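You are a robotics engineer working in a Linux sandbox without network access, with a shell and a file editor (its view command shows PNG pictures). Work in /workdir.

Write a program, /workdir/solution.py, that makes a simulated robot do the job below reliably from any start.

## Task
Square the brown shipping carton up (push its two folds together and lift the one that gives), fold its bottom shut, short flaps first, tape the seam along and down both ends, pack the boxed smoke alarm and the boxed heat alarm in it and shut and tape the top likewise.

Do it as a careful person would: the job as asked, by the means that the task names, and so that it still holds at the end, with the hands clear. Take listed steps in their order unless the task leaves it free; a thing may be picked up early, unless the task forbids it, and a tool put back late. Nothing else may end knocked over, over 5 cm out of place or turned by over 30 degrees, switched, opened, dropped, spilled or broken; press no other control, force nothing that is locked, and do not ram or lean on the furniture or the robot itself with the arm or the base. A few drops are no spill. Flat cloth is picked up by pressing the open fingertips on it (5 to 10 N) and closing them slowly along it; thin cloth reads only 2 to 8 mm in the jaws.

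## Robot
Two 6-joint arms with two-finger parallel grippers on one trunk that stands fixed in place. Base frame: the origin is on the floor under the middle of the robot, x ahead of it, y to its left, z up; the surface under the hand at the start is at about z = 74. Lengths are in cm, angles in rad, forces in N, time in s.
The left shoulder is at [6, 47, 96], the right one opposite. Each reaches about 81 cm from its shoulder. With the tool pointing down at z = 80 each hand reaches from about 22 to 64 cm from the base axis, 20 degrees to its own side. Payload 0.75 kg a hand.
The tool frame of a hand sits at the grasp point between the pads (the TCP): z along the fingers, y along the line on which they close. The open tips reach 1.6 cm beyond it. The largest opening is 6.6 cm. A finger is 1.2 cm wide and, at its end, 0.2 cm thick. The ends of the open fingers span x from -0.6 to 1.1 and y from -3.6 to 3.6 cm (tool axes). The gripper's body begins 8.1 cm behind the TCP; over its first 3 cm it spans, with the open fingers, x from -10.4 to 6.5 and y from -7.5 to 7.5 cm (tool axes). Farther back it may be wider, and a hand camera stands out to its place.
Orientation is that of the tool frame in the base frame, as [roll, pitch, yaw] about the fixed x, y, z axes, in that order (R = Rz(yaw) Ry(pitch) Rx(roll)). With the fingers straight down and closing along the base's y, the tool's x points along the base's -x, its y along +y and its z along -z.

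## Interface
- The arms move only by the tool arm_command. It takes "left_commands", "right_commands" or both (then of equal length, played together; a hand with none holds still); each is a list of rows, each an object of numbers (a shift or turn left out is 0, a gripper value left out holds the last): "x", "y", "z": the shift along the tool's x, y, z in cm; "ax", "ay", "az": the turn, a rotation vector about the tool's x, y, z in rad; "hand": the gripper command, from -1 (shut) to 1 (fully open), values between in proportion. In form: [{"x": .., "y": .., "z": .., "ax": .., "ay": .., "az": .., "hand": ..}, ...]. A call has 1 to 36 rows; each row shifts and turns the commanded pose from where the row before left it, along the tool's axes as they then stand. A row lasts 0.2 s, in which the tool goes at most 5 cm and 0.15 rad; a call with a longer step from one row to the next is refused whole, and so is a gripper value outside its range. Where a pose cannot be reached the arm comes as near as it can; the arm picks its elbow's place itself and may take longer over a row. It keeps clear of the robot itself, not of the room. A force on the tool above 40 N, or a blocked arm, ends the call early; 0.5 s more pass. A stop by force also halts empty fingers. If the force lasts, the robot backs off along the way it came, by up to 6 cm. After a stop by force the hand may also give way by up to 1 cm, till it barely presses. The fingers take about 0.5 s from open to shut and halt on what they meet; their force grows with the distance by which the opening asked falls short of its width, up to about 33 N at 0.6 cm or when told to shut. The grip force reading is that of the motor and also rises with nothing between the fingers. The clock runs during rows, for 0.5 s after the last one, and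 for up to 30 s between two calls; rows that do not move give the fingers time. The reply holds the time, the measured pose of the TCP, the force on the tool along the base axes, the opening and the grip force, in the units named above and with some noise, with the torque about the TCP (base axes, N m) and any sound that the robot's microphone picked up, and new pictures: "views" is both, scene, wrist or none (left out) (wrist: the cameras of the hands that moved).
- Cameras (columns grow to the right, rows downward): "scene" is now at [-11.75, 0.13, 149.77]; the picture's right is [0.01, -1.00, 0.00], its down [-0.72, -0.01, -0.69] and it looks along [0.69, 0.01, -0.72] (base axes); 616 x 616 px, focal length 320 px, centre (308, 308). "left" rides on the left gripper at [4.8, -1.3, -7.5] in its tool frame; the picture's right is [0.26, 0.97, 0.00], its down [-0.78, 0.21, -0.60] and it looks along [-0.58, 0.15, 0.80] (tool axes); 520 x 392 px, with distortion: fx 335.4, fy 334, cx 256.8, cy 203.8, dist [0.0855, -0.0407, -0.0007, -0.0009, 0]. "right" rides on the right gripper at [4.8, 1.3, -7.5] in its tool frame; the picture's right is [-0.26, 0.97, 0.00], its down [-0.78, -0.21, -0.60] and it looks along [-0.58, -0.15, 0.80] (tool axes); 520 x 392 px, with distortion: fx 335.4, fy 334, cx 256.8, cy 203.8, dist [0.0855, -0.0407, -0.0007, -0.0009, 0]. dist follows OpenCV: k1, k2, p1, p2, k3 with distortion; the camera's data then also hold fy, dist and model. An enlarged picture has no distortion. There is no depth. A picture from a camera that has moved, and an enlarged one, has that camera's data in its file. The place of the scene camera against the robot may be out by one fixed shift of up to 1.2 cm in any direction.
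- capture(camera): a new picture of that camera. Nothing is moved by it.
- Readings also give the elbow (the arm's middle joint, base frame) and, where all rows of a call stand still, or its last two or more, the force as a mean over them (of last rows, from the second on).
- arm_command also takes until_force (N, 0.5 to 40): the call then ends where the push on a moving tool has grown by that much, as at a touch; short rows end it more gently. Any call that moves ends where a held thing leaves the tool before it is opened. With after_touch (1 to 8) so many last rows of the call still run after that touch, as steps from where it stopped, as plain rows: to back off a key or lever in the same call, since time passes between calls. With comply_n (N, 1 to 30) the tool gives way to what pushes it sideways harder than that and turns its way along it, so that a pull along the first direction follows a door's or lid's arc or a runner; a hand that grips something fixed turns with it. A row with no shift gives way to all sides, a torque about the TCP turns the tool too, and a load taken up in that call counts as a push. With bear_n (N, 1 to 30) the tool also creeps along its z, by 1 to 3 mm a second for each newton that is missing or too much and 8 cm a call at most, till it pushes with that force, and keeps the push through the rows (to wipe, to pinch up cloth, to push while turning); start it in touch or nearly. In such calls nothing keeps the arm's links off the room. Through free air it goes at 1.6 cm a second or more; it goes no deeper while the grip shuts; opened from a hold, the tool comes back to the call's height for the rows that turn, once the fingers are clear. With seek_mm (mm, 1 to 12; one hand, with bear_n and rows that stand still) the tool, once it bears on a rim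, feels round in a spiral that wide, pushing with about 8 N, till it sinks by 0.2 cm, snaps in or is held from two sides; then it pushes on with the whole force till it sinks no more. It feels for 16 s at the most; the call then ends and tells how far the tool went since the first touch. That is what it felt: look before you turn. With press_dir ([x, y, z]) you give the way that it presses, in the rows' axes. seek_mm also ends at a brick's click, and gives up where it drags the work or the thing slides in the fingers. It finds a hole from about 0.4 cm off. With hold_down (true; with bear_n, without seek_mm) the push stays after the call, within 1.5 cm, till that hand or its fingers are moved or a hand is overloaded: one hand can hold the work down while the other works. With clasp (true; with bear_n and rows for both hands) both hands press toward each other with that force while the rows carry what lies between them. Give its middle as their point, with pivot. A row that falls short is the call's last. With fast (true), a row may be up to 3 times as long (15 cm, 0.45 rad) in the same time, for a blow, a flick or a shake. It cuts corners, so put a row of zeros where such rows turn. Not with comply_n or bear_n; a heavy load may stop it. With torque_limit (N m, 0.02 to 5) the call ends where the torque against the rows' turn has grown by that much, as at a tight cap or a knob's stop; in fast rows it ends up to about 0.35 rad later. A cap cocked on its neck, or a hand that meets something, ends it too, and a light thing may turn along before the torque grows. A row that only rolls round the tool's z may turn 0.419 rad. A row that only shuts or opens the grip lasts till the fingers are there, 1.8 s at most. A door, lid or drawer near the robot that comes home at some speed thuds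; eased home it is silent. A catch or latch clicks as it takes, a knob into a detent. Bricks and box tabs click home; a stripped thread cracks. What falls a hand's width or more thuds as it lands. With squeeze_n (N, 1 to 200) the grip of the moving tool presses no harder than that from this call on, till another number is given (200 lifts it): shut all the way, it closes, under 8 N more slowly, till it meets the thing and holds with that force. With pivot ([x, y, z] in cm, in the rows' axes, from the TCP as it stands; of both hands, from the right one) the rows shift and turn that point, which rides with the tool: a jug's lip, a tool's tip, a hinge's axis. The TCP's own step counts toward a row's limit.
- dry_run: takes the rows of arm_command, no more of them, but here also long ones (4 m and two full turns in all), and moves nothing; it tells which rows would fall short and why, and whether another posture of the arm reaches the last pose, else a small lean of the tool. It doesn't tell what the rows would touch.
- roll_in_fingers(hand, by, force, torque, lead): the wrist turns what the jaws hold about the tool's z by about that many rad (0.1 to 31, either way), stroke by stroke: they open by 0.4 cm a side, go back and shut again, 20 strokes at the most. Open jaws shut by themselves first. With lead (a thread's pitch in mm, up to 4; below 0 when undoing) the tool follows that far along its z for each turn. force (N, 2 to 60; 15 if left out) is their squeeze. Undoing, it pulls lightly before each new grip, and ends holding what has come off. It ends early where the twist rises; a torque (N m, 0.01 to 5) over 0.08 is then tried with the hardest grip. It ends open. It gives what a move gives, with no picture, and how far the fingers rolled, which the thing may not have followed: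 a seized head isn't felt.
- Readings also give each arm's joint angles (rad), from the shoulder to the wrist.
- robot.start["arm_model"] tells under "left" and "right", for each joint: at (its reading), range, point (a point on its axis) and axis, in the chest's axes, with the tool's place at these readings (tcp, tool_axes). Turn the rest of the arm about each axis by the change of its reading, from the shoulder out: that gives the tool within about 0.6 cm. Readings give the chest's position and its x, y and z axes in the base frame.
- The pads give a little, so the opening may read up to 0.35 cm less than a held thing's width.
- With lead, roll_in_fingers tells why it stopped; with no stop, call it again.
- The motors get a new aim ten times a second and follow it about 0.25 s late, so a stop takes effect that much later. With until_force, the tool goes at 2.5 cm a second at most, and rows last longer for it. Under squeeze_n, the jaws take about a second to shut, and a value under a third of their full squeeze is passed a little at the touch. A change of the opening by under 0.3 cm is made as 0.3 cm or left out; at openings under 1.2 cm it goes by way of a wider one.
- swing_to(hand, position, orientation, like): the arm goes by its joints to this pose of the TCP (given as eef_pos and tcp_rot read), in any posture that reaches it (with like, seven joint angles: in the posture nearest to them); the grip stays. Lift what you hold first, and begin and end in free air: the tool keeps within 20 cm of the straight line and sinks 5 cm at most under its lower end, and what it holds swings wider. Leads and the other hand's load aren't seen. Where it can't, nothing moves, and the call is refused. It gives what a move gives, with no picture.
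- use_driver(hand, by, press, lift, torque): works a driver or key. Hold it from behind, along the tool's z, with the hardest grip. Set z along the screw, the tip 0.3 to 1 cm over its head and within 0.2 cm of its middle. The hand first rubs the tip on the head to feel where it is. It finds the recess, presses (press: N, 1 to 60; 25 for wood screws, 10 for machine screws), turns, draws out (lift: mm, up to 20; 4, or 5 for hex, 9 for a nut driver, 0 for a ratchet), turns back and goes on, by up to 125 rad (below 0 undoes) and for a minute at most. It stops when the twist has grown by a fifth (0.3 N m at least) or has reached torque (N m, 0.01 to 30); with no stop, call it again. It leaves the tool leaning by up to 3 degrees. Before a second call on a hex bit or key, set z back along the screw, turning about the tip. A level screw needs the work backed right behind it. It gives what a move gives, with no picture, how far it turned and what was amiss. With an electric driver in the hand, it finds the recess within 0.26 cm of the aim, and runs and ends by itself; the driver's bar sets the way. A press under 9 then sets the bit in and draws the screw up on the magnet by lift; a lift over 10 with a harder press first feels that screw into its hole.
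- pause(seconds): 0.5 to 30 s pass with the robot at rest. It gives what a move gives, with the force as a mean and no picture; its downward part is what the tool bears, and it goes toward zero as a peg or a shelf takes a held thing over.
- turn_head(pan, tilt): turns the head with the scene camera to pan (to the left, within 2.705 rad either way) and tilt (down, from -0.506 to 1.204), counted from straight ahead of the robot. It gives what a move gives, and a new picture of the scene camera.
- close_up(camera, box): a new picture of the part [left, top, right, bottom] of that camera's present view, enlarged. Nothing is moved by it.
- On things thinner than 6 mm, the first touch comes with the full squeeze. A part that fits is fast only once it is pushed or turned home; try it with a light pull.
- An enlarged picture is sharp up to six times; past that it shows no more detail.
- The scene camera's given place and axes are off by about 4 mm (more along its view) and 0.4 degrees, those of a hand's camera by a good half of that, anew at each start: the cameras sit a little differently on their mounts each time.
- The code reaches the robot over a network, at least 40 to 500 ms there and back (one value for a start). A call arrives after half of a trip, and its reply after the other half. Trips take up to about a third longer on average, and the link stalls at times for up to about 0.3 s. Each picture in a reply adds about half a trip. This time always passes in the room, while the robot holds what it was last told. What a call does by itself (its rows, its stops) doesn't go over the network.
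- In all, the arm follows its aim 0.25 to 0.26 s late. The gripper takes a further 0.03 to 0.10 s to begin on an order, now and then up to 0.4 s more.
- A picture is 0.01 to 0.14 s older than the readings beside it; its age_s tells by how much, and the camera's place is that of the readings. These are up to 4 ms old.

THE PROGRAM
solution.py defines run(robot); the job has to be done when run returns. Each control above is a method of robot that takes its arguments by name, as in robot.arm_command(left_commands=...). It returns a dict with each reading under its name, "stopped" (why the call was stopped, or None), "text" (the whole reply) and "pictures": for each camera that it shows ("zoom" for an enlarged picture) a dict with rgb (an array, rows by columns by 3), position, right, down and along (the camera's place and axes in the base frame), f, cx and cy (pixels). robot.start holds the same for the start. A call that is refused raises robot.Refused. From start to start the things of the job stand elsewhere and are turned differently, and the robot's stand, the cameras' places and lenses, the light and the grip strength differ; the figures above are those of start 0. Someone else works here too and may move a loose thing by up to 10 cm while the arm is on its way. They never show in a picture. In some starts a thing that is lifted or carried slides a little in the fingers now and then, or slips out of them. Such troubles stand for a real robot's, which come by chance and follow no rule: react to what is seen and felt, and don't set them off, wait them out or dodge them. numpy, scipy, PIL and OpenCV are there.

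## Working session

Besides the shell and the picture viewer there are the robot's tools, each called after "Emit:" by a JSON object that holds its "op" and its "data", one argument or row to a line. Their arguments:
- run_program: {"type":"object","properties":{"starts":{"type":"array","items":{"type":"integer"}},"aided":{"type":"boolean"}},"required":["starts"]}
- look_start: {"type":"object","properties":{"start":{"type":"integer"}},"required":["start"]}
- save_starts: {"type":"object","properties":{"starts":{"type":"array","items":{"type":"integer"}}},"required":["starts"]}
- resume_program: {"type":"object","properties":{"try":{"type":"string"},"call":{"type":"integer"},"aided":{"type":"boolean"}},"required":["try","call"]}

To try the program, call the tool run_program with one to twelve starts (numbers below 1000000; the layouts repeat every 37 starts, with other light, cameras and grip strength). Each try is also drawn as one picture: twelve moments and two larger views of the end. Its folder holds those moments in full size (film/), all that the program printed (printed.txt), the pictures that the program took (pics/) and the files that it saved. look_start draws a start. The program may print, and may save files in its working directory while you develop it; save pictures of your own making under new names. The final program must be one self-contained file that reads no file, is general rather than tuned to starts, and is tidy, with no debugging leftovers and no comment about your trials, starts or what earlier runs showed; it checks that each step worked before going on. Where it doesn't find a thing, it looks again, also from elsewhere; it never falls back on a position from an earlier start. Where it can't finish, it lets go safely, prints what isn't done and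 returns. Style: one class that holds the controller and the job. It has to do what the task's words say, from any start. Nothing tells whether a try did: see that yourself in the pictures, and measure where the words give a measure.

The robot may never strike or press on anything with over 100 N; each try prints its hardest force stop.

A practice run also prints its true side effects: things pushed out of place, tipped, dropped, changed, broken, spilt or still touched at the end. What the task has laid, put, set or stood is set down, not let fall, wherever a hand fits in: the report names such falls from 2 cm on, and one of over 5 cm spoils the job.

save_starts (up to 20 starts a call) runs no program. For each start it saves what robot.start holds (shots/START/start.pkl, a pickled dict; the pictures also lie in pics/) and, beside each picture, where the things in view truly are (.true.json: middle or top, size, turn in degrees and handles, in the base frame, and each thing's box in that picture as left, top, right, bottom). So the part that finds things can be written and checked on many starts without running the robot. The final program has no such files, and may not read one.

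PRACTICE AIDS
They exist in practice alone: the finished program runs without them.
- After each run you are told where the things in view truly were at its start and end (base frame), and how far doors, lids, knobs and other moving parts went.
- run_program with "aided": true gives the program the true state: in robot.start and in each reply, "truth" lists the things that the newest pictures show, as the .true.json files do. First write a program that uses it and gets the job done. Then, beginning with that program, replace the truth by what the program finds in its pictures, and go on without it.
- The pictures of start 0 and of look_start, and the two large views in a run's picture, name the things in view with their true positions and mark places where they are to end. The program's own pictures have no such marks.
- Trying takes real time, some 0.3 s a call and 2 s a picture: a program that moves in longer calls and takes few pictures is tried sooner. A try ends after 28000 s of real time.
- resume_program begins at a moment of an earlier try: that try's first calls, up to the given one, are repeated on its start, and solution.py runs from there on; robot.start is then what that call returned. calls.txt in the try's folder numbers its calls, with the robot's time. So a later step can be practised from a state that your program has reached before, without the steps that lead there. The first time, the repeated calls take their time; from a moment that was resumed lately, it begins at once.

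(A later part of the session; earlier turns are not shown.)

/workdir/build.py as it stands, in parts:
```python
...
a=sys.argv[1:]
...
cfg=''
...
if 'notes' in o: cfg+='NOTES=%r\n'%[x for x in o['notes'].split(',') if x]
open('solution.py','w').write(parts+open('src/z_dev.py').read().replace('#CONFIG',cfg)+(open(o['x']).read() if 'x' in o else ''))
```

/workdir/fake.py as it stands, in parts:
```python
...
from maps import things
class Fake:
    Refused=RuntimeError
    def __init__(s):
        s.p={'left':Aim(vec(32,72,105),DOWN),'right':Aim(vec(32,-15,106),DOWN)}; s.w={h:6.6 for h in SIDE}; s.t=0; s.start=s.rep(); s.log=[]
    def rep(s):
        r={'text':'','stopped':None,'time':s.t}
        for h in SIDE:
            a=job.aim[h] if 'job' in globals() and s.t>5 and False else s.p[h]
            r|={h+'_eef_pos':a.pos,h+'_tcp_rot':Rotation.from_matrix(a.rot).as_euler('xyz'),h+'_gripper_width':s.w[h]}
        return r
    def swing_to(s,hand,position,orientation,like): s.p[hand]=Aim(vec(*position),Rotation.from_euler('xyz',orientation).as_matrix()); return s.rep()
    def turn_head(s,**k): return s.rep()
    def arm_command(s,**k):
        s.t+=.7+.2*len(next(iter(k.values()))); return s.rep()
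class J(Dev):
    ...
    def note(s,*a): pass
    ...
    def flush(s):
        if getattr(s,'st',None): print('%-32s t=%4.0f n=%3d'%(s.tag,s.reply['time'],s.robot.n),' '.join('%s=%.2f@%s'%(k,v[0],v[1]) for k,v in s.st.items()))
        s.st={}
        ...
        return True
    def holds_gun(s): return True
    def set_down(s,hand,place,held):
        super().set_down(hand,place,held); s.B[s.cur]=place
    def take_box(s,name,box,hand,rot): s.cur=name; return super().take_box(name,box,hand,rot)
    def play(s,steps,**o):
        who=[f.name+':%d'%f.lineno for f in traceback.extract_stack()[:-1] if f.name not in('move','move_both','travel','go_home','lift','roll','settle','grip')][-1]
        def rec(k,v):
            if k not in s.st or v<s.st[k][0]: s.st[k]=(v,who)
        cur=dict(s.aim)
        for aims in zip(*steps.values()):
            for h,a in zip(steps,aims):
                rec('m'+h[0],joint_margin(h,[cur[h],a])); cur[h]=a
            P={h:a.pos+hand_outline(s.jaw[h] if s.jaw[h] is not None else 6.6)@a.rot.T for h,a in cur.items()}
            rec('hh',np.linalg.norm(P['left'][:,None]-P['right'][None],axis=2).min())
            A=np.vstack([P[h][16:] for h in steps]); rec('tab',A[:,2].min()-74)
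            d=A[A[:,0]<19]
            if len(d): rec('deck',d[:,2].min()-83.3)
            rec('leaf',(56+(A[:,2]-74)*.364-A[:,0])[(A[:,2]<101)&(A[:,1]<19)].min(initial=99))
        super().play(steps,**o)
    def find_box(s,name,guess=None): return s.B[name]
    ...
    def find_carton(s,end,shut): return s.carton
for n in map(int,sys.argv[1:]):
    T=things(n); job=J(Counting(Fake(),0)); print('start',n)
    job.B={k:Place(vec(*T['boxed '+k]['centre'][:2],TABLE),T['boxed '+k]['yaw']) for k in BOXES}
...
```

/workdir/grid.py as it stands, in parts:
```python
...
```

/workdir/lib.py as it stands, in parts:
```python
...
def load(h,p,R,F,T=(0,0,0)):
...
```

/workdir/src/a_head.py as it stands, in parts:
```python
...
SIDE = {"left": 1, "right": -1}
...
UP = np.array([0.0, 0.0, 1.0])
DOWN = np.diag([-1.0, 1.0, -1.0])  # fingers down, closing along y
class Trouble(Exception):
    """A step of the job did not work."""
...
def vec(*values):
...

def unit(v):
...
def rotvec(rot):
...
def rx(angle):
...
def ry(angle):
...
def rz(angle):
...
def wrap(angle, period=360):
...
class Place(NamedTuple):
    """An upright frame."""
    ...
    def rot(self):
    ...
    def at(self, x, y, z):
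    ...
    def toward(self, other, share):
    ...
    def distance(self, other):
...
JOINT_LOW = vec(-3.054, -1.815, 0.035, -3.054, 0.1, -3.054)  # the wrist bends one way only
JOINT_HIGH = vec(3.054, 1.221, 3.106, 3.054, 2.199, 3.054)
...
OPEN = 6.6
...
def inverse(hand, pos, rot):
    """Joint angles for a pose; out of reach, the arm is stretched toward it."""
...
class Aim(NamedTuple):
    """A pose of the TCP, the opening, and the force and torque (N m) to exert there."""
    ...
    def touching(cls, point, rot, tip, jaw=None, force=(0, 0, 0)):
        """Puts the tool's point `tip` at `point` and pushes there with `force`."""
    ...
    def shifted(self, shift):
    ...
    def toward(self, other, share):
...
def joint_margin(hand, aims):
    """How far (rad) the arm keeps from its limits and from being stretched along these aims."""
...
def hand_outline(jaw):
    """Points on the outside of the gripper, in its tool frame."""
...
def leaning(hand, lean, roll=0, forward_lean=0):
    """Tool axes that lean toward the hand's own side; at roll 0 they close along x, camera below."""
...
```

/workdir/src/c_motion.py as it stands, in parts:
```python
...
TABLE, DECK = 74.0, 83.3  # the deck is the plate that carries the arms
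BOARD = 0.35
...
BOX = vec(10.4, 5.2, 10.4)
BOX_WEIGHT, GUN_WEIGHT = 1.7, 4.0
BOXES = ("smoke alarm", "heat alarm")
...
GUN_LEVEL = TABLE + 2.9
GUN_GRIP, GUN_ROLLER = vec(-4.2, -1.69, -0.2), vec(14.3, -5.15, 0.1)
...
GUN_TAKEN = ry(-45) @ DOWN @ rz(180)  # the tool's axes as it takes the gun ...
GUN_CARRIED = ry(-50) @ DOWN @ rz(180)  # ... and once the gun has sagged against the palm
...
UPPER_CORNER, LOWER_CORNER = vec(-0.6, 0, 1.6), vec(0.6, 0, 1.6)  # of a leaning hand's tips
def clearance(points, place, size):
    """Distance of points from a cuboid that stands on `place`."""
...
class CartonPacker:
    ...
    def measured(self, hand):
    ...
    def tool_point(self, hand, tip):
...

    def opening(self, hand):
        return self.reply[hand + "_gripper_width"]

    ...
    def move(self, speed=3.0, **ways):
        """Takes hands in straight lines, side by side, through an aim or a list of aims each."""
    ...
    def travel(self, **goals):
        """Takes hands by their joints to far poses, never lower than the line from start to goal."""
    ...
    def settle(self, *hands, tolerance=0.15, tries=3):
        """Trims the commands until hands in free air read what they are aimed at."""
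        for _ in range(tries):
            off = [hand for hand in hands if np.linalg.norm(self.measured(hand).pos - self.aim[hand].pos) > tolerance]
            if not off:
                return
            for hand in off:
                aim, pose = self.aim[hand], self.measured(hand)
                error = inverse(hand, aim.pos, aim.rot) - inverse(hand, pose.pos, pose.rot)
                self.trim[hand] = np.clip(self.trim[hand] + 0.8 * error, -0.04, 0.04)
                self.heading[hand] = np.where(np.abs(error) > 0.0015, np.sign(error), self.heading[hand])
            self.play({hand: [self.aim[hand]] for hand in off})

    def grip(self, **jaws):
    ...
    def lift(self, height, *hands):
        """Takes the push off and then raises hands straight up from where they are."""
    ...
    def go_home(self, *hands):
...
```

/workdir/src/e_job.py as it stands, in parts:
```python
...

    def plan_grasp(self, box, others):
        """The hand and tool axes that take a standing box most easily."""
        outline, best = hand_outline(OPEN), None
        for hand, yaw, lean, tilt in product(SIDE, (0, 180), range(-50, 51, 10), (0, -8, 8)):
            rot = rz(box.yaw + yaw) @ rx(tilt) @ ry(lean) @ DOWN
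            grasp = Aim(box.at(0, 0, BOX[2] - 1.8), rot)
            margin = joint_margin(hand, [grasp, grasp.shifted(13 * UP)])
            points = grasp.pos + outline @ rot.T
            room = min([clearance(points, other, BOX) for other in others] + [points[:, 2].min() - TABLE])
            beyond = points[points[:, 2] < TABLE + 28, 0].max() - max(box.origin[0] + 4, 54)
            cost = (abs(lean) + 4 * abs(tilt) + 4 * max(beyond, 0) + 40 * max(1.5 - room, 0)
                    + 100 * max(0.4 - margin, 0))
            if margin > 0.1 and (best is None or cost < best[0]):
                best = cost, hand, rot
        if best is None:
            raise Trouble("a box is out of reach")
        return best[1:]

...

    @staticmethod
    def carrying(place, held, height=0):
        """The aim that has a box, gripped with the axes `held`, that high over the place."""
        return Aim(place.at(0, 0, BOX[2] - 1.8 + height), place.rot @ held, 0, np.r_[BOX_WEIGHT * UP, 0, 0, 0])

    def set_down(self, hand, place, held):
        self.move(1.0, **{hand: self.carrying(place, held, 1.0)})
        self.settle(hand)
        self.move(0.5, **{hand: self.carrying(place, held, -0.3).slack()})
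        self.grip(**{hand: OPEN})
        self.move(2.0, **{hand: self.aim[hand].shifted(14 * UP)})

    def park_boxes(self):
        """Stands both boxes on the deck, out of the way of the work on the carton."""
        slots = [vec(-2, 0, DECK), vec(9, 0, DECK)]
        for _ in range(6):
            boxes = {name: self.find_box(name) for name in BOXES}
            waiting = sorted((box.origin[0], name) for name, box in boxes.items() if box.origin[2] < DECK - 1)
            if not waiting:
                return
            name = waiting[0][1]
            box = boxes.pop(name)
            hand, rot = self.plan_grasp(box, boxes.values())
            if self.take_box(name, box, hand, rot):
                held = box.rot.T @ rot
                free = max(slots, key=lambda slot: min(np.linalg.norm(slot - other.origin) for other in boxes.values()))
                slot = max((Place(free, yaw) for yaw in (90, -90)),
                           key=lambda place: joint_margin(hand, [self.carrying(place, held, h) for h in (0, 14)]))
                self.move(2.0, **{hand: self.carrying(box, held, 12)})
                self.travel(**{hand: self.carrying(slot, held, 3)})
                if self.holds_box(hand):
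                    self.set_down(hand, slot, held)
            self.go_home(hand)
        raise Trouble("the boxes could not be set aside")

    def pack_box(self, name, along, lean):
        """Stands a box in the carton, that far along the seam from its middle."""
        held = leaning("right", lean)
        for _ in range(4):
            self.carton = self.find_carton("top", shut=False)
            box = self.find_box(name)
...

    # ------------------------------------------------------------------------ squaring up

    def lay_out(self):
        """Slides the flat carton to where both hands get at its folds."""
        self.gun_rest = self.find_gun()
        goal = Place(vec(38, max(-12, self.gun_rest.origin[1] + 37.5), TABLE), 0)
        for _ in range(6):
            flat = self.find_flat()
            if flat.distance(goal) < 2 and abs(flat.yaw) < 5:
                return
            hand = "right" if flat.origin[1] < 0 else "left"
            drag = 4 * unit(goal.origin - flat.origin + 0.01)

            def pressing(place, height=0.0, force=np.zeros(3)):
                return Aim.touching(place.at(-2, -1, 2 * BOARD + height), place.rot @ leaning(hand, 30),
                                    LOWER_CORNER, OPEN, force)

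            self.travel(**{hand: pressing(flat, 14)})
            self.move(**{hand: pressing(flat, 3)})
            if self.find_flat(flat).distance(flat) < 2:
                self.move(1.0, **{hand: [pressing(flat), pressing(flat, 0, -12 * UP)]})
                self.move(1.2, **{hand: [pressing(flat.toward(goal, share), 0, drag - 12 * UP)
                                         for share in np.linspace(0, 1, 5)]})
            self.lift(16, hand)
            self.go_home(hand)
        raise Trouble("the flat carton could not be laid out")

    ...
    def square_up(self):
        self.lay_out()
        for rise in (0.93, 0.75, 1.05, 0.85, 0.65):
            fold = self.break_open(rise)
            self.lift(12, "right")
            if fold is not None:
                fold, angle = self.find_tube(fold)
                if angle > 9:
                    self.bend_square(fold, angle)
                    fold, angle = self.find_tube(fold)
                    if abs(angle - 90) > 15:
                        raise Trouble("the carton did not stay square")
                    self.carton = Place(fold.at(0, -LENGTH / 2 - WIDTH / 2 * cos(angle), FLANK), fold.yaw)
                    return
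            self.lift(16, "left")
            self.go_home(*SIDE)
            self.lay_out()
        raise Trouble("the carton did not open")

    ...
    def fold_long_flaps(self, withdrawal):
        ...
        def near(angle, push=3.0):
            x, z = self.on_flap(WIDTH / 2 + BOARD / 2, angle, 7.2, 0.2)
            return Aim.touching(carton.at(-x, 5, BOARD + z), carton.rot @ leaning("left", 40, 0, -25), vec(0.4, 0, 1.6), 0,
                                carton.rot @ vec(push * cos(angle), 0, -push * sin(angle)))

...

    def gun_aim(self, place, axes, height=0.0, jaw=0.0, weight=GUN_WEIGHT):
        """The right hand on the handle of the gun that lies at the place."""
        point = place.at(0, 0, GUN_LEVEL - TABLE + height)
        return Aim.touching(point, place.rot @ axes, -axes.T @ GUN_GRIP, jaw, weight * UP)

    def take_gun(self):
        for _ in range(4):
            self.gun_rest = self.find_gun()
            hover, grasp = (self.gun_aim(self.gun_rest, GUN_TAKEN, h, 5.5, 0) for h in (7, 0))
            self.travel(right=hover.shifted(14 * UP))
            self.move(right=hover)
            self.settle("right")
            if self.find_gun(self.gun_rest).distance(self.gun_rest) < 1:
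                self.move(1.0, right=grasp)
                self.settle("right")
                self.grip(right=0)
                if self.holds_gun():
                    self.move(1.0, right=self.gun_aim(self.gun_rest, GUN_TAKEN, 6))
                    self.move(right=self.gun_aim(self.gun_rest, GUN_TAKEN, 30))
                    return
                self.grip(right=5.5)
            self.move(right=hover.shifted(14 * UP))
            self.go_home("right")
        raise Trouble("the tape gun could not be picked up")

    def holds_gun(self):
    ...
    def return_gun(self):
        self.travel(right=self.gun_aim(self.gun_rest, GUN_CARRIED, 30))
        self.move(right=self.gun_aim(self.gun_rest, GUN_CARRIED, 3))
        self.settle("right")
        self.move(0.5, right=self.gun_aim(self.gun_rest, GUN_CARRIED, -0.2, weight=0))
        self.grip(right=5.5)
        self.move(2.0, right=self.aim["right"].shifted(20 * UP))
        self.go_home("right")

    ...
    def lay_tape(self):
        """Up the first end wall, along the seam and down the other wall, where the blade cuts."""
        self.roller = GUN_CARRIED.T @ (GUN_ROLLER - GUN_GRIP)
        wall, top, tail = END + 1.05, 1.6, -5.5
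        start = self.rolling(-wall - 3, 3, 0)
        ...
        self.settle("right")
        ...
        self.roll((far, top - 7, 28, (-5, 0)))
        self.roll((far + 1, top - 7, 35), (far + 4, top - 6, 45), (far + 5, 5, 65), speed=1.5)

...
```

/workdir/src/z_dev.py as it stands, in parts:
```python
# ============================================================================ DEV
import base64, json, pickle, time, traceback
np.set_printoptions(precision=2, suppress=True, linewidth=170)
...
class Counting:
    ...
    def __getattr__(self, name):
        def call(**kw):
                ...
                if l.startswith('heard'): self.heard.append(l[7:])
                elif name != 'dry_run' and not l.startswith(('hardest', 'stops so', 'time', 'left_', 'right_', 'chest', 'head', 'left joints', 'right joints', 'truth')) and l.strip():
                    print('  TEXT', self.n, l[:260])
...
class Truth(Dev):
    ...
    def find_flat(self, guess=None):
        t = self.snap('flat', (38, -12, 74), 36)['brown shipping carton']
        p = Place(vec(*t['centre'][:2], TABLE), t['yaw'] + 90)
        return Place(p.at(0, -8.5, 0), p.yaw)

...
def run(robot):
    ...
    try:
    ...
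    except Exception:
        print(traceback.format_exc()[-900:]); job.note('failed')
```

```bash
cd /workdir && python3 - <<'E'
s=open('src/e_job.py').read()
s=s.replace("self.roll((far + 1, top - 7, 35), (far + 4, top - 6, 45), (far + 5, 5, 65), speed=1.5)","self.roll((far, top - 7, 28), (far + 3, top - 7, 30), (far + 3, 6, 30), speed=1.5)")
open('src/e_job.py','w').write(s)
s=open('fake.py').read()
s=s.replace("rec('m'+h[0],joint_margin(h,[cur[h],a])); cur[h]=a","""q=inverse(h,a.pos,a.rot); j=np.r_[q-JOINT_LOW,JOINT_HIGH-q,q[2]-.3].argmin(); w0=who; who+='/%s'%('reach' if j==12 else '-+'[j//6]+str(j%6+1)); rec('m'+h[0],joint_margin(h,[cur[h],a])); cur[h]=a; who=w0""")
s=s.replace("    def holds_gun(s): return True\n","""    def holds_gun(s): return True
    def roll(s,*legs,**k):
        super().roll(*legs,**k); a,h,t=legs[-1][:3]
        return vec(1.5 if t==-5 and 1.2<h<1.55 else 0,-1 if t==55 and a>13 else 0)
""")
open('fake.py','w').write(s)
E
python3 build.py && python3 fake.py 15
```

```text
start 15
getting ready                    t=   4 n=  4 ml=0.48@get_ready:821/+5 mr=0.48@get_ready:821/+5 hh=70.66@get_ready:821 tab=33.86@get_ready:821 leaf=99.00@get_ready:821
setting the boxes aside          t=  66 n= 27 ml=-0.01@set_down:409/-6 hh=29.87@park_boxes:428 tab=9.41@take_box:388 leaf=7.16@park_boxes:427 deck=9.11@set_down:407
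squaring the carton up           t= 133 n= 53 mr=0.38@lay_out:481/-5 hh=21.81@bend_square:553 tab=1.20@bend_square:552 leaf=10.52@bend_square:550 ml=0.41@bend_square:552/-5
standing the carton bottom up    t= 164 n= 62 ml=0.41@tumble:593/+2 mr=0.43@tumble:593/+2 hh=24.08@tumble:593 tab=1.35@tumble:591 leaf=12.63@tumble:591
folding the bottom shut          t= 200 n= 76 ml=0.27@fold_long_flaps:682/-5 mr=0.48@fold_short_flaps:651/+5 hh=2.24@fold_short_flaps:657 tab=20.60@fold_short_flaps:657 leaf=15.33@fold_short_flaps:654 deck=20.61@fold_long_flaps:678
taping the bottom                t= 230 n= 88 ml=0.56@swivel:620/-5 mr=0.04@tape:797/+5 hh=10.14@swivel:620 tab=1.43@take_gun:712 leaf=12.07@swivel:620 deck=25.19@swivel:620
gun bottom                       t= 324 n=123 mr=0.36@return_gun:733/-5 hh=2.43@lay_tape:782 tab=-0.07@return_gun:731 leaf=19.28@return_gun:731 ml=0.40@tape:803/reach deck=4.92@return_gun:731
turning the carton back          t= 341 n=129 ml=0.48@turn_back:810/+5 mr=0.23@turn_back:810/+5 hh=10.14@swivel:620 tab=23.33@turn_back:811 leaf=12.07@turn_back:811 deck=25.19@turn_back:811
turning the carton over          t= 384 n=140 ml=0.37@tumble:593/+2 mr=0.43@tumble:593/+2 hh=24.08@tumble:594 tab=1.50@tumble:596 leaf=11.30@tumble:593
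packing the alarms               t= 447 n=166 mr=-0.10@pack_box:445/reach hh=22.51@pack_box:445 tab=9.81@set_down:407 leaf=16.02@set_down:407 deck=9.41@take_box:388
folding the top shut             t= 484 n=180 ml=0.04@fold_long_flaps:682/-5 mr=0.48@fold_short_flaps:651/+5 hh=2.25@fold_short_flaps:657 tab=12.18@fold_short_flaps:657 leaf=9.49@fold_short_flaps:657 deck=12.19@fold_long_flaps:678
taping the top                   t= 513 n=192 ml=0.30@swivel:620/-5 mr=0.30@take_gun:709/-5 hh=10.14@swivel:620 tab=1.43@take_gun:712 leaf=9.01@swivel:620 deck=16.77@swivel:620
gun top                          t= 609 n=227 mr=0.36@return_gun:733/-5 hh=2.43@lay_tape:782 tab=-0.07@return_gun:731 leaf=12.06@lay_tape:771 ml=0.48@tape:804/+5 deck=4.92@return_gun:731
```

```bash
cd /workdir && python3 - <<'E'
s=open('src/e_job.py').read()
i=s.index("    def plan_grasp"); j=s.index("    # ------------------------------------------------------------------------ squaring up")
s=s[:i]+'''    @staticmethod
    def on_box(place, grasp, height=0.0, jaw=0.0, weight=BOX_WEIGHT):
        """The aim for a grasp, which is given in the box's frame, with the box that high over the place."""
        return Aim(place.at(*grasp.pos) + height * UP, place.rot @ grasp.rot, jaw, np.r_[weight * UP, 0, 0, 0])

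    def plan_parking(self, box, others, slot):
        """The hand, the grasp and the place in the slot with which a box is moved most easily."""
        outline, best = hand_outline(OPEN), None
        for hand, yaw, lean, tilt in product(SIDE, (0, 180), range(-50, 51, 10), (0, -8, 8)):
            grasp = Aim(vec(0, 0, BOX[2] - 1.8), rz(yaw) @ rx(tilt) @ ry(lean) @ DOWN)
            aim = self.on_box(box, grasp)
            taking = joint_margin(hand, [aim, aim.shifted(12 * UP)])
            if taking < 0.1:
                continue
            points = aim.pos + outline @ aim.rot.T
            room = min([clearance(points, other, BOX) for other in others] + [points[:, 2].min() - TABLE])
            beyond = points[points[:, 2] < TABLE + 28, 0].max() - max(box.origin[0] + 4, 54)
            for place in (Place(slot, 90), Place(slot, -90)):
                margin = min(taking, joint_margin(hand, [self.on_box(place, grasp, h) for h in (0, 7)]))
                cost = (abs(lean) + 4 * abs(tilt) + 4 * max(beyond, 0) + 40 * max(1.5 - room, 0)
                        + 100 * max(0.4 - margin, 0))
                if margin > 0.1 and (best is None or cost < best[0]):
                    best = cost, hand, grasp, place
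        if best is None:
            raise Trouble("a box is out of reach")
        return best[1:]

    def take_box(self, name, box, hand, grasp):
        """Grips the box; false if it is no longer there or was missed."""
        aim = self.on_box(box, grasp, 0, OPEN, 0)
        self.travel(**{hand: aim.shifted(9 * UP)})
        self.move(**{hand: aim.shifted(6 * UP)})
        self.settle(hand)
        if self.find_box(name, box).distance(box) < 0.7:
            self.move(1.0, **{hand: aim})
            self.grip(**{hand: 0})
            if self.holds_box(hand):
                return True
            self.grip(**{hand: OPEN})
        self.move(**{hand: aim.shifted(9 * UP)})
        return False

    def holds_box(self, hand):
        return abs(self.opening(hand) - BOX[1] + 0.2) < 0.6

    def set_down(self, hand, place, grasp):
        self.move(1.0, **{hand: self.on_box(place, grasp, 1.0)})
        self.settle(hand)
        self.move(0.5, **{hand: self.on_box(place, grasp, -0.3, weight=0)})
        self.grip(**{hand: OPEN})
        self.move(2.0, **{hand: self.on_box(place, grasp, 7, OPEN, 0)})

    def park_boxes(self):
        """Stands both boxes on the deck, out of the way of the work on the carton."""
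        slots = [vec(-2, 0, DECK), vec(9, 0, DECK)]
        for _ in range(6):
            boxes = {name: self.find_box(name) for name in BOXES}
            waiting = sorted((box.origin[0], name) for name, box in boxes.items() if box.origin[2] < DECK - 1)
            if not waiting:
                return
            name = waiting[0][1]
            box = boxes.pop(name)
            slot = max(slots, key=lambda slot: min(np.linalg.norm(slot - other.origin) for other in boxes.values()))
            hand, grasp, place = self.plan_parking(box, boxes.values(), slot)
            if self.take_box(name, box, hand, grasp):
                self.move(2.0, **{hand: self.on_box(box, grasp, 12)})
                self.travel(**{hand: self.on_box(place, grasp, 3)})
                if self.holds_box(hand):
                    self.set_down(hand, place, grasp)
            self.go_home(hand)
        raise Trouble("the boxes could not be set aside")

    def pack_box(self, name, along, grasp):
        """Stands a box in the carton, that far along the seam from its middle."""
        for _ in range(4):
            self.carton = self.find_carton("top", shut=False)
            box = self.find_box(name)
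            box = Place(box.origin, wrap(box.yaw - 90, 180) + 90)
            if self.take_box(name, box, "right", grasp):
                entry, place = (Place(np.r_[self.carton.at(0, y, 0)[:2], TABLE + 2 * BOARD], self.carton.yaw + 90)
                                for y in (min(0.7 * along, 0), along))
                self.move(2.0, right=self.on_box(box, grasp, 14))
                self.travel(right=self.on_box(entry, grasp, 22.7))
                if self.holds_box("right"):
                    self.move(1.5, right=[self.on_box(entry, grasp, 14), self.on_box(place, grasp, 12)])
                    self.settle("right")
                    self.note("over", self.tool_point("right", np.zeros(3)))
                    self.set_down("right", place, grasp)
                    self.move(right=self.on_box(entry, grasp, 18, OPEN, 0))
                    self.go_home("right")
                    return
            self.go_home("right")
        raise Trouble(f"the {name} could not be packed")

    def pack(self):
        first, second = sorted(BOXES, key=lambda name: -self.find_box(name).origin[0])
        self.pack_box(first, 5.7, Aim(vec(0, 0, BOX[2] - 1.5), rz(-90) @ leaning("right", 20)))
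        self.pack_box(second, -5.7, Aim(vec(1.7, 0, BOX[2] - 1.5), rz(-90) @ leaning("right", 0)))

'''+s[j:]
s=s.replace('leaning("left", 40, 0, -25)','leaning("left", 32, 0, -23)')
s=s.replace('''        self.lift(12, "right")
        self.go_home("right")
        self.carton = self.find''','''        self.lift(7, "right")
        self.go_home("right")
        self.carton = self.find''')
s=s.replace("self.gun_aim(self.gun_rest, GUN_CARRIED,","self.gun_aim(self.gun_rest, GUN_TAKEN,")
s=s.replace("def gun_aim(self, place, axes, height","def gun_aim(self, height").replace("self.gun_aim(self.gun_rest, GUN_TAKEN, ","self.gun_aim(")
s=s.replace('''        point = place.at(0, 0, GUN_LEVEL - TABLE + height)
        return Aim.touching(point, place.rot @ axes, -axes.T @ GUN_GRIP, jaw, weight * UP)''','''        point = self.gun_rest.at(0, 0, GUN_LEVEL - TABLE + height)
        return Aim.touching(point, self.gun_rest.rot @ GUN_TAKEN, -GUN_TAKEN.T @ GUN_GRIP, jaw, weight * UP)''')
s=s.replace("of the gun that lies at the place.","of the gun, which is that high over its resting place.")
open('src/e_job.py','w').write(s)
s=open('fake.py').read()
s=s.replace("if getattr(s,'st',None): print(","if getattr(s,'st',None) and (V or min(s.st[k][0] for k in s.st if k[0]=='m')<.2): print(").replace("class Fake:","V=len(sys.argv)<3\nclass Fake:").replace("for k,v in s.st.items()))","for k,v in s.st.items() if v[0]<(.3 if k[0]=='m' else 5)))").replace("print('start',n)","print('start',n,end=' ')")
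open('fake.py','w').write(s)
E
python3 build.py && python3 fake.py 15; python3 build.py 0 2; python3 fake.py $(seq 0 36) 2>&1 | cut -c1-330
```

```text
start 15 getting ready                    t=   4 n=  4 
setting the boxes aside          t=  59 n= 27 ml=0.25@take_box:393/+6 leaf=2.90@take_box:397
squaring the carton up           t= 126 n= 53 tab=1.20@bend_square:554
standing the carton bottom up    t= 157 n= 62 tab=1.35@tumble:593
folding the bottom shut          t= 193 n= 76 hh=2.24@fold_short_flaps:659
taping the bottom                t= 222 n= 88 mr=0.26@tape:799/+5 tab=1.43@take_gun:714
gun bottom                       t= 318 n=124 hh=2.43@lay_tape:784 tab=1.23@return_gun:733
turning the carton back          t= 334 n=130 mr=0.23@turn_back:812/+5
turning the carton over          t= 378 n=141 tab=1.50@tumble:598
packing the alarms               t= 438 n=167 mr=0.30@pack_box:445/+5
folding the top shut             t= 474 n=181 ml=0.21@fold_long_flaps:684/-5 hh=2.25@fold_short_flaps:659
taping the top                   t= 504 n=193 tab=1.43@take_gun:714
gun top                          t= 602 n=229 hh=2.43@lay_tape:784 tab=1.23@return_gun:733
start 0 Traceback (most recent call last):
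  File "/workdir/fake.py", line 67, in <module>
    t=T['brown shipping carton']; p=Place(vec(*t['centre'][:2],TABLE),t['yaw']+90); job.F=Place(p.at(0,-8.5,0),p.yaw)
      ~^^^^^^^^^^^^^^^^^^^^^^^^^
KeyError: 'brown shipping carton'
```

```bash
cd /workdir && sed -i "s/t=T\['brown shipping carton'\]; p=Place(vec(\*t\['centre'\]\[:2\],TABLE),t\['yaw'\]+90); job.F=Place(p.at(0,-8.5,0),p.yaw)/t=T['inside']; p=Place(vec(*t['top'][:2],TABLE),t['yaw']+90); job.F=Place(p.at(5.7,-8.5,0),p.yaw)/" fake.py && python3 - <<'E'
s=open('src/z_dev.py').read()
s=s.replace("""36)['brown shipping carton']
        p = Place(vec(*t['centre'][:2], TABLE), t['yaw'] + 90)
        return Place(p.at(0, -8.5, 0), p.yaw)""","""36)['inside']
        p = Place(vec(*t['top'][:2], TABLE), t['yaw'] + 90)
        return Place(p.at(5.7, -8.5, 0), p.yaw)""")
open('src/z_dev.py','w').write(s)
E
python3 build.py 0 2; python3 fake.py $(seq 0 36) 2>&1 | cut -c1-330
```

```text
start 0 start 1 start 2 start 3 start 4 start 5 start 6 start 7 start 8 start 9 start 10 start 11 setting the boxes aside          t=  59 n= 26 ml=0.14@set_down:411/-5 leaf=3.46@take_box:397
start 12 start 13 start 14 start 15 start 16 start 17 start 18 start 19 setting the boxes aside          t=  64 n= 27 ml=0.17@set_down:413/-6 leaf=-2.97@take_box:397
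start 20 start 21 start 22 start 23 setting the boxes aside          t=  53 n= 26 ml=0.14@set_down:411/-5 leaf=3.12@take_box:397
start 24 setting the boxes aside          t=  54 n= 26 ml=0.14@set_down:411/-5 leaf=-3.12@take_box:397
start 25 start 26 start 27 start 28 start 29 start 30 start 31 start 32 start 33 start 34 start 35 squaring the carton up           t= 120 n= 52 mr=0.10@lay_out:482/-5 tab=1.20@bend_square:554
start 36 
```

```bash
cd /workdir && sed -i 's/place.rot @ leaning(hand, 30),/place.rot @ leaning(hand, 20),/' src/e_job.py && python3 build.py 0 4
```

```text
(no output)
```

Emit:
{"op": "run_program", "data": {
  "starts": [15],
  "aided": true
}}

```text
start 15: the program ran to its end; ended at 96 s after 55 calls; force stops 1, the hardest at 40 N; side effects: shipper back is still touched; sh smoke is still touched; sh heat is still touched; picture: runs/052_start15/film.png
truly, at the start (base frame, cm): brown shipping carton middle [42.2, -13.6, 74.2], turned -95.0 degrees; boxed smoke alarm middle [35.0, 18.5, 79.2], turned -89.0 degrees; brown shipping carton inside top [36.5, -13.0, 82.8], turned -95.0 degrees; boxed heat alarm middle [52.0, 17.8, 79.2], turned -13.0 degrees; brown shipping carton left bottom flap middle [32.3, -9.1, 74.9], turned to 0.0 degrees (shut 90.0, open 0.0); brown shipping carton front bottom flap middle [31.6, -12.5, 74.2], turned to 0.0 degrees (shut 90.0, open 0.0); brown shipping carton left wall middle [42.5, -10.1, 74.9], turned to 2.0 degrees (shut 90.0, open 0.0); brown shipping carton back bottom flap middle [30.0, -29.5, 75.2], turned to 0.0 degrees (shut 90.0, open 0.0); brown shipping carton back wall middle [40.6, -30.5, 75.2], turned to 178.0 degrees (shut 90.0, open 0.0); brown shipping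 carton left top flap middle [52.7, -11.0, 74.9], turned to 0.0 degrees (shut 90.0, open 0.0); brown shipping carton front top flap middle [52.8, -14.6, 74.2], turned to 0.0 degrees (shut 90.0, open 0.0); brown shipping carton back top flap middle [51.2, -31.5, 75.2], turned to 0.0 degrees (shut 90.0, open 0.0)
truly, at the end (base frame, cm): brown shipping carton middle [42.5, -13.2, 74.2], turned -96.0 degrees; boxed smoke alarm middle [-1.2, 0.2, 88.5], turned -90.0 degrees; brown shipping carton inside top [36.8, -12.7, 82.8], turned -96.0 degrees; boxed heat alarm middle [9.8, 0.8, 88.5], turned 90.0 degrees; brown shipping carton back wall middle [40.8, -30.1, 75.2], turned to 178.0 degrees (shut 90.0, open 0.0); brown shipping carton back bottom flap middle [30.2, -29.1, 75.2], turned to 0.0 degrees (shut 90.0, open 0.0); brown shipping carton front bottom flap middle [31.9, -12.2, 74.2], turned to 0.1 degrees (shut 90.0, open 0.0); brown shipping carton left wall middle [42.8, -9.8, 74.9], turned to 2.0 degrees (shut 90.0, open 0.0); brown shipping carton right bottom flap middle [30.2, -32.6, 74.5], turned to 0.0 degrees (shut 90.0, open 0.0); brown shipping carton back top flap middle [51.3, -31.2, 75.2], turned to 0.0 degrees (shut 90.0, open 0.0); brown shipping carton left bottom flap middle [32.7, -8.7, 74.9], turned to 0.0 degrees (shut 90.0, open 0.0); brown shipping carton front top flap middle [53.1, -14.3, 74.2], turned to 0.0 degrees (shut 90.0, open 0.0); brown shipping carton left top flap middle [53.0, -10.8, 74.9], turned to 0.0 degrees (shut 90.0, open 0.0); red tape gun middle [42.4, -53.8, 76.9], turned 5.0 degrees; carton leaflet middle [72.9, -21.8, 87.3], turned -92.0 degrees
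truly, parts that move: brown shipping carton left bottom flap turns from 90 (shut) to 0 (open) degrees: 0 at the start, 0 to 0 on the way, 0 at the end; brown shipping carton front bottom flap turns from 90 (shut) to 0 (open) degrees: 0 at the start, 0 to 0.1 on the way, 0.1 at the end; brown shipping carton left wall turns from 90 (shut) to 0 (open) degrees: 2 at the start, 2 to 2 on the way, 2 at the end; brown shipping carton back bottom flap turns from 90 (shut) to 0 (open) degrees: 0 at the start, 0 to 0 on the way, 0 at the end; brown shipping carton back wall turns from 90 (shut) to 0 (open) degrees: 178 at the start, 178 to 178 on the way, 178 at the end; brown shipping carton left top flap turns from 90 (shut) to 0 (open) degrees: 0 at the start, 0 to 0 on the way, 0 at the end; brown shipping carton front top flap turns from 90 (shut) to 0 (open) degrees: 0 at the start, 0 to 0 on the way, 0 at the end; brown shipping carton back top flap turns from 90 (shut) to 0 (open) degrees: 0 at the start, 0 to 0 on the way, 0 at the end
== 0 t=0 0 getting ready
== 4 t=8 1 setting the boxes aside
  TEXT 5 taken
  TEXT 6 taken
  TEXT 9 taken
  TEXT 10 6.16 times; it has an f, cx and cy of its own
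  TEXT 23 taken
  TEXT 24 taken
  TEXT 31 taken
  TEXT 32 6.70 times; it has an f, cx and cy of its own
  TEXT 43 taken
  TEXT 44 taken
== 44 t=82 2 squaring the carton up
  TEXT 45 taken
  TEXT 46 taken
  TEXT 47 2.44 times; it has an f, cx and cy of its own
  TEXT 50 taken
  TEXT 51 2.44 times; it has an f, cx and cy of its own
  TEXT 53 stopped in row 4 (right hand): the force on the tool passed its limit at 40 N (the readings are from after the stop); the commanded pose is now the measured one
in run
    job.checkpoint('%d %s' % (i, name)); step()
                                         ~~~~^^
  File "solution.py", line 563, in square_up
    self.lay_out()
    ~~~~~~~~~~~~^^
  File "solution.py", line 483, in lay_out
    self.move(1.2, **{hand: [pressing(flat.toward(goal, share), 0, drag - 12 * UP)
    ~~~~~~~~~^^^^^^^^^^^^^^^^^^^^^^^^^^^^^^^^^^^^^^^^^^^^^^^^^^^^^^^^^^^^^^^^^^^^^
                             for share in np.linspace(0, 1, 5)]})
                             ^^^^^^^^^^^^^^^^^^^^^^^^^^^^^^^^^^^^
  File "solution.py", line 306, in move
    self.play(steps)
    ~~~~~~~~~^^^^^^^
  File "solution.py", line 286, in play
    raise Stopped(self.reply["stopped"] or "a pose was out of reach")
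<run_path>.Stopped: stopped in row 4 (right hand): the force on the tool passed its limit at 40 N (the readings are from after the stop); the commanded pose is now the measured one

  TEXT 54 taken
  TEXT 55 3.18 times; it has an f, cx and cy of its own
55 failed  | in [36.8, -12.7, 82.8] -96.0 wall 2.0 B[0, 0, 0.1, 0] T[0, -, 0, 0]
```

```bash
cd /workdir; cat runs/$(ls runs | tail -1)/printed.txt | cut -c1-250
```

```text
== 0 t=0 0 getting ready
== 4 t=8 1 setting the boxes aside
  TEXT 5 taken
  TEXT 6 taken
  TEXT 9 taken
  TEXT 10 6.16 times; it has an f, cx and cy of its own
  TEXT 23 taken
  TEXT 24 taken
  TEXT 31 taken
  TEXT 32 6.70 times; it has an f, cx and cy of its own
  TEXT 43 taken
  TEXT 44 taken
== 44 t=82 2 squaring the carton up
  TEXT 45 taken
  TEXT 46 taken
  TEXT 47 2.44 times; it has an f, cx and cy of its own
  TEXT 50 taken
  TEXT 51 2.44 times; it has an f, cx and cy of its own
  TEXT 53 stopped in row 4 (right hand): the force on the tool passed its limit at 40 N (the readings are from after the stop); the commanded pose is now the measured one
in run
    job.checkpoint('%d %s' % (i, name)); step()
                                         ~~~~^^
  File "solution.py", line 563, in square_up
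    self.lay_out()
    ~~~~~~~~~~~~^^
  File "solution.py", line 483, in lay_out
    self.move(1.2, **{hand: [pressing(flat.toward(goal, share), 0, drag - 12 * UP)
    ~~~~~~~~~^^^^^^^^^^^^^^^^^^^^^^^^^^^^^^^^^^^^^^^^^^^^^^^^^^^^^^^^^^^^^^^^^^^^^
                             for share in np.linspace(0, 1, 5)]})
                             ^^^^^^^^^^^^^^^^^^^^^^^^^^^^^^^^^^^^
  File "solution.py", line 306, in move
    self.play(steps)
    ~~~~~~~~~^^^^^^^
  File "solution.py", line 286, in play
    raise Stopped(self.reply["stopped"] or "a pose was out of reach")
<run_path>.Stopped: stopped in row 4 (right hand): the force on the tool passed its limit at 40 N (the readings are from after the stop); the commanded pose is now the measured one

  TEXT 54 taken
  TEXT 55 3.18 times; it has an f, cx and cy of its own
55 failed  | in [36.8, -12.7, 82.8] -96.0 wall 2.0 B[0, 0, 0.1, 0] T[0, -, 0, 0]
```

```bash
cd /workdir && python3 - <<'E'
s=open('src/z_dev.py').read()
s=s.replace("elif name != 'dry_run' and","elif name not in ('dry_run', 'capture', 'close_up') and").replace("print(traceback.format_exc()[-900:]); job.note('failed')","print('FAILED', repr(sys.exc_info()[1])[:200], [f'{f.name}:{f.lineno}' for f in traceback.extract_tb(sys.exc_info()[2])][2:]); job.note('failed')").replace("import base64,","import sys, base64,")
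open('src/z_dev.py','w').write(s)
E
cat > x1.py <<'E'
def custom(j):
    h='right'
    for N,ff,d in((6,4,vec(-3,0,0)),(6,4,vec(0,3,0)),(10,8,vec(0,-3,0)),(10,8,vec(3,0,0))):
        flat=j.find_flat()
        P=lambda pl,hh=0,F=np.zeros(3):Aim.touching(pl.at(-2,-1,.7+hh),pl.rot@leaning(h,20),LOWER_CORNER,OPEN,F)
        j.travel(right=P(flat,6)); j.move(right=P(flat,2)); j.settle(h)
        def sh(k):
            a=j.aim[h]; print(k,j.measured(h).pos-a.pos,np.degrees(rotvec(j.measured(h).rot@a.rot.T)),np.array(j.reply['right_force']))
        j.move(1.,right=[P(flat),P(flat,0,-N*UP)]); sh('press')
        for s in(0,.5,1):
            j.move(1.,right=P(Place(flat.origin+s*d,flat.yaw),0,ff*unit(d)-N*UP)); sh(s)
        j.lift(5,h); f=j.find_flat(); print(N,d,'moved',f.origin-flat.origin,f.yaw-flat.yaw)
E
python3 build.py cp=052:44 x=x1.py
```

```text
runs/052_start15/cp_044_2_squaring_the_carton_up.b64
```

Emit:
{"op": "resume_program", "data": {
  "try": "052_start15",
  "call": 44,
  "aided": true
}}

```text
start 15: the program ran to its end; ended at 136 s after 44 calls; force stops 0; side effects: sh smoke is still touched; sh heat is still touched; picture: runs/053_start15/film.png
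truly, at the start (base frame, cm): brown shipping carton middle [42.2, -13.6, 74.2], turned -95.0 degrees; boxed smoke alarm middle [35.0, 18.5, 79.2], turned -89.0 degrees; brown shipping carton inside top [36.5, -13.0, 82.8], turned -95.0 degrees; boxed heat alarm middle [52.0, 17.8, 79.2], turned -13.0 degrees; brown shipping carton left bottom flap middle [32.3, -9.1, 74.9], turned to 0.0 degrees (shut 90.0, open 0.0); brown shipping carton front bottom flap middle [31.6, -12.5, 74.2], turned to 0.0 degrees (shut 90.0, open 0.0); brown shipping carton left wall middle [42.5, -10.1, 74.9], turned to 2.0 degrees (shut 90.0, open 0.0); brown shipping carton back bottom flap middle [30.0, -29.5, 75.2], turned to 0.0 degrees (shut 90.0, open 0.0); brown shipping carton back wall middle [40.6, -30.5, 75.2], turned to 178.0 degrees (shut 90.0, open 0.0); brown shipping carton left top flap middle [52.7, -11.0, 74.9], turned to 0.0 degrees (shut 90.0, open 0.0); brown shipping carton front top flap middle [52.8, -14.6, 74.2], turned to 0.0 degrees (shut 90.0, open 0.0); brown shipping carton back top flap middle [51.2, -31.5, 75.2], turned to 0.0 degrees (shut 90.0, open 0.0)
truly, at the end (base frame, cm): brown shipping carton middle [45.1, -13.2, 74.2], turned -97.0 degrees; boxed smoke alarm middle [-1.2, 0.2, 88.5], turned -90.0 degrees; brown shipping carton inside top [39.5, -12.4, 82.8], turned -97.0 degrees; boxed heat alarm middle [9.8, 0.8, 88.5], turned 90.0 degrees; brown shipping carton back wall middle [43.0, -30.0, 75.2], turned to 178.0 degrees (shut 90.0, open 0.0); brown shipping carton back bottom flap middle [32.4, -28.7, 75.2], turned to 0.0 degrees (shut 90.0, open 0.0); brown shipping carton left wall middle [45.6, -9.7, 74.9], turned to 2.0 degrees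 (shut 90.0, open 0.0); brown shipping carton front bottom flap middle [34.6, -11.8, 74.2], turned to 0.1 degrees (shut 90.0, open 0.0); brown shipping carton right bottom flap middle [32.4, -32.2, 74.5], turned to 0.0 degrees (shut 90.0, open 0.0); brown shipping carton back top flap middle [53.5, -31.4, 75.2], turned to 0.0 degrees (shut 90.0, open 0.0); brown shipping carton left bottom flap middle [35.4, -8.4, 74.9], turned to 0.0 degrees (shut 90.0, open 0.0); brown shipping carton front top flap middle [55.7, -14.5, 74.2], turned to 0.0 degrees (shut 90.0, open 0.0); brown shipping carton left top flap middle [55.8, -11.0, 74.9], turned to 0.0 degrees (shut 90.0, open 0.0); carton leaflet middle [72.9, -21.8, 87.3], turned -92.0 degrees; red tape gun middle [42.4, -53.8, 76.9], turned 5.0 degrees
truly, parts that move: brown shipping carton left bottom flap turns from 90 (shut) to 0 (open) degrees: 0 at the start, 0 to 0 on the way, 0 at the end; brown shipping carton front bottom flap turns from 90 (shut) to 0 (open) degrees: 0 at the start, 0 to 0.1 on the way, 0.1 at the end; brown shipping carton left wall turns from 90 (shut) to 0 (open) degrees: 2 at the start, 2 to 2 on the way, 2 at the end; brown shipping carton back bottom flap turns from 90 (shut) to 0 (open) degrees: 0 at the start, 0 to 0 on the way, 0 at the end; brown shipping carton back wall turns from 90 (shut) to 0 (open) degrees: 178 at the start, 178 to 178 on the way, 178 at the end; brown shipping carton left top flap turns from 90 (shut) to 0 (open) degrees: 0 at the start, 0 to 0 on the way, 0 at the end; brown shipping carton front top flap turns from 90 (shut) to 0 (open) degrees: 0 at the start, 0 to 0 on the way, 0 at the end; brown shipping carton back top flap turns from 90 (shut) to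 0 (open) degrees: 0 at the start, 0 to 0 on the way, 0 at the end
press [0.18 0.15 0.8 ] [ 0.7  -0.47  0.08] [-3.2 -4.9 30. ]
0 [0.17 0.15 0.8 ] [ 0.58 -0.51  0.06] [-3.5 -5.4 28.3]
0.5 [0.94 0.04 0.86] [ 0.81 -1.13 -1.19] [12.   2.6 12. ]
1 [0.92 0.05 0.83] [ 0.83 -0.92 -1.51] [12.6  2.6 11.2]
6 [-3.  0.  0.] moved [-2.26  0.02  0.  ] -1.0
press [0.11 0.18 0.79] [ 0.63 -0.53  0.2 ] [-5.8 -7.8 31.9]
0 [0.12 0.21 0.81] [ 0.75 -0.54  0.26] [-11.4 -11.9  23.8]
0.5 [ 0.61 -0.17  0.81] [ 0.61 -0.69 -0.83] [ -8.7 -13.6  27.6]
1 [ 0.9  -0.29  0.83] [ 0.7  -0.92 -0.8 ] [ -6.8 -14.   25.6]
6 [0. 3. 0.] moved [0.88 2.54 0.  ] -2.0
press [0.24 0.15 0.79] [ 0.62 -0.5   0.04] [-4.2 -5.3 32.1]
0 [0.25 0.15 0.79] [ 0.68 -0.45 -0.05] [-3.2  2.4 33.2]
0.5 [0.4  0.41 0.81] [ 0.61 -0.56 -1.06] [ 4.3 10.5 16.7]
1 [0.51 0.27 0.81] [ 0.53 -0.66 -1.45] [ 5.2 10.8 15.6]
10 [ 0. -3.  0.] moved [ 0.56 -2.72  0.  ] 1.0
press [0.3  0.06 0.79] [ 0.68 -0.55 -0.06] [-6.7 -6.2 34.6]
0 [ 0.95 -0.01  0.91] [ 0.64 -1.3  -0.62] [-8.4 -2.  10.2]
0.5 [0.47 0.24 0.81] [ 1.02 -0.59 -0.69] [-18.1  -6.   26.7]
1 [0.37 0.49 0.84] [ 1.15 -0.5  -0.42] [-17.5  -3.5  24.1]
10 [3. 0. 0.] moved [3.5 0.6 0. ] 0.0
```

```bash
cd /workdir && python3 - <<'E'
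s=open('src/e_job.py').read()
s=s.replace("place.at(-2, -1, 2 * BOARD + height)","place.at(-2, -1, 1.3 + height)")
s=s.replace('''                self.move(1.0, **{hand: [pressing(flat), pressing(flat, 0, -12 * UP)]})
                self.move(1.2, **{hand: [pressing(flat.toward(goal, share), 0, drag - 12 * UP)
''','''                self.move(1.0, **{hand: [pressing(flat), pressing(flat, 0, -8 * UP)]})
                level = self.miss(hand)[2]
                self.move(1.2, **{hand: [pressing(flat.toward(goal, share), level, drag - 10 * UP)
''').replace("drag = 4 * unit","drag = 5 * unit")
open('src/e_job.py','w').write(s)
s=open('src/c_motion.py').read()
s=s.replace('''    def opening(self''','''    def miss(self, hand):
        """How far the hand reads off its aim."""
        return self.measured(hand).pos - self.aim[hand].pos

    def opening(self''').replace("np.linalg.norm(self.measured(hand).pos - self.aim[hand].pos) > tolerance","np.linalg.norm(self.miss(hand)) > tolerance")
open('src/c_motion.py','w').write(s)
E
python3 build.py 2 4 cp=052:44
```

```text
runs/052_start15/cp_044_2_squaring_the_carton_up.b64
```

Emit:
{"op": "resume_program", "data": {
  "try": "052_start15",
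  "call": 44,
  "aided": true
}}

```text
start 15: the program ran to its end; ended at 115 s after 22 calls; force stops 1, the hardest at 40 N; side effects: sh smoke is still touched; sh heat is still touched; picture: runs/054_start15/film.png
truly, at the start (base frame, cm): brown shipping carton middle [42.2, -13.6, 74.2], turned -95.0 degrees; boxed smoke alarm middle [35.0, 18.5, 79.2], turned -89.0 degrees; brown shipping carton inside top [36.5, -13.0, 82.8], turned -95.0 degrees; boxed heat alarm middle [52.0, 17.8, 79.2], turned -13.0 degrees; brown shipping carton left bottom flap middle [32.3, -9.1, 74.9], turned to 0.0 degrees (shut 90.0, open 0.0); brown shipping carton front bottom flap middle [31.6, -12.5, 74.2], turned to 0.0 degrees (shut 90.0, open 0.0); brown shipping carton left wall middle [42.5, -10.1, 74.9], turned to 2.0 degrees (shut 90.0, open 0.0); brown shipping carton back bottom flap middle [30.0, -29.5, 75.2], turned to 0.0 degrees (shut 90.0, open 0.0); brown shipping carton back wall middle [40.6, -30.5, 75.2], turned to 178.0 degrees (shut 90.0, open 0.0); brown shipping carton left top flap middle [52.7, -11.0, 74.9], turned to 0.0 degrees (shut 90.0, open 0.0); brown shipping carton front top flap middle [52.8, -14.6, 74.2], turned to 0.0 degrees (shut 90.0, open 0.0); brown shipping carton back top flap middle [51.2, -31.5, 75.2], turned to 0.0 degrees (shut 90.0, open 0.0)
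truly, at the end (base frame, cm): brown shipping carton middle [38.7, -3.5, 74.2], turned -93.0 degrees; boxed smoke alarm middle [-1.2, 0.2, 88.5], turned -90.0 degrees; brown shipping carton inside top [33.0, -3.2, 82.8], turned -93.0 degrees; boxed heat alarm middle [9.8, 0.8, 88.5], turned 90.0 degrees; brown shipping carton left wall middle [38.9, 0.0, 74.9], turned to 2.0 degrees (shut 90.0, open 0.0); brown shipping carton right wall middle [37.8, -24.0, 74.5], turned to 2.0 degrees (shut 90.0, open 0.0); brown shipping carton left bottom flap middle [28.7, 0.5, 74.9], turned to 0.0 degrees (shut 90.0, open 0.0); brown shipping carton right bottom flap middle [27.6, -23.5, 74.5], turned to 0.0 degrees (shut 90.0, open 0.0); brown shipping carton back wall middle [38.0, -20.5, 75.2], turned to 178.0 degrees (shut 90.0, open 0.0); brown shipping carton left top flap middle [49.1, -0.4, 74.9], turned to 0.0 degrees (shut 90.0, open 0.0); brown shipping carton right top flap middle [48.1, -24.4, 74.5], turned to -0.0 degrees (shut 90.0, open 0.0); brown shipping carton front bottom flap middle [28.1, -3.0, 74.2], turned to 0.1 degrees (shut 90.0, open 0.0); brown shipping carton back bottom flap middle [27.4, -20.0, 75.2], turned to 0.0 degrees (shut 90.0, open 0.0); brown shipping carton front top flap middle [49.4, -4.0, 74.2], turned to 0.0 degrees (shut 90.0, open 0.0); brown shipping carton back top flap middle [48.6, -20.9, 75.2], turned to 0.0 degrees (shut 90.0, open 0.0); red tape gun middle [42.4, -53.8, 76.9], turned 5.0 degrees
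truly, parts that move: brown shipping carton left bottom flap turns from 90 (shut) to 0 (open) degrees: 0 at the start, 0 to 0 on the way, 0 at the end; brown shipping carton front bottom flap turns from 90 (shut) to 0 (open) degrees: 0 at the start, 0 to 0.1 on the way, 0.1 at the end; brown shipping carton left wall turns from 90 (shut) to 0 (open) degrees: 2 at the start, 2 to 2 on the way, 2 at the end; brown shipping carton back bottom flap turns from 90 (shut) to 0 (open) degrees: 0 at the start, 0 to 0 on the way, 0 at the end; brown shipping carton back wall turns from 90 (shut) to 0 (open) degrees: 178 at the start, 178 to 178 on the way, 178 at the end; brown shipping carton left top flap turns from 90 (shut) to 0 (open) degrees: 0 at the start, 0 to 0 on the way, 0 at the end; brown shipping carton front top flap turns from 90 (shut) to 0 (open) degrees: 0 at the start, 0 to 0 on the way, 0 at the end; brown shipping carton back top flap turns from 90 (shut) to 0 (open) degrees: 0 at the start, 0 to 0 on the way, 0 at the end
== 44 t=83 2 squaring the carton up
  TEXT 64 stopped in row 5 (right hand): the force on the tool passed its limit at 40 N (the readings are from after the stop); the commanded pose is now the measured one
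FAILED Stopped('stopped in row 5 (right hand): the force on the tool passed its limit at 40 N (the readings are from after the stop); the commanded pose is now the measured one') ['break_open:514', 'move:310', 'play:290']
66 failed  | in [33, -3.2, 82.8] -93.0 wall 2.0 B[0, 0, 0.1, 0] T[0, -, 0, 0]
```

```bash
cd /workdir && python3 - <<'E'
exec(open('src/a_head.py').read())
import json,glob
d=json.load(open(glob.glob('runs/054*/g066*.json')[0]))['read']
for h in SIDE:
    R=Rotation.from_euler('xyz',d[h+'_tcp_rot']).as_matrix(); print(h,d[h+'_eef_pos']+R@[0.6,0,1.6],d[h+'_force'],np.degrees(rotvec(R@(rz(-3)@leaning(h,27)).T)))
E
python3 grid.py - 2 600 g062* g066*; ls runs/054*/
```

```text
left [39.18240177 10.62294013 74.15282419] [2.3, -2.2, -0.3] [-0.18622751  0.60110695  0.07340231]
right [ 36.51706929 -34.99325356  74.3151563 ] [-3.5, -1.6, 5.4] [0.85237014 1.10271292 0.08891363]
runs/054_start15 2
calls.txt
cp_044_2_squaring_the_carton_up.b64
film
film.png
g045_gun.json
g045_gun.png
g047_flat.json
g047_flat.png
g051_flat.json
g051_flat.png
g057_flat.json
g057_flat.png
g059_flat.json
g059_flat.png
g063_flat.json
g063_flat.png
g066_failed.json
g066_failed.png
pics
printed.txt
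solution.py
```

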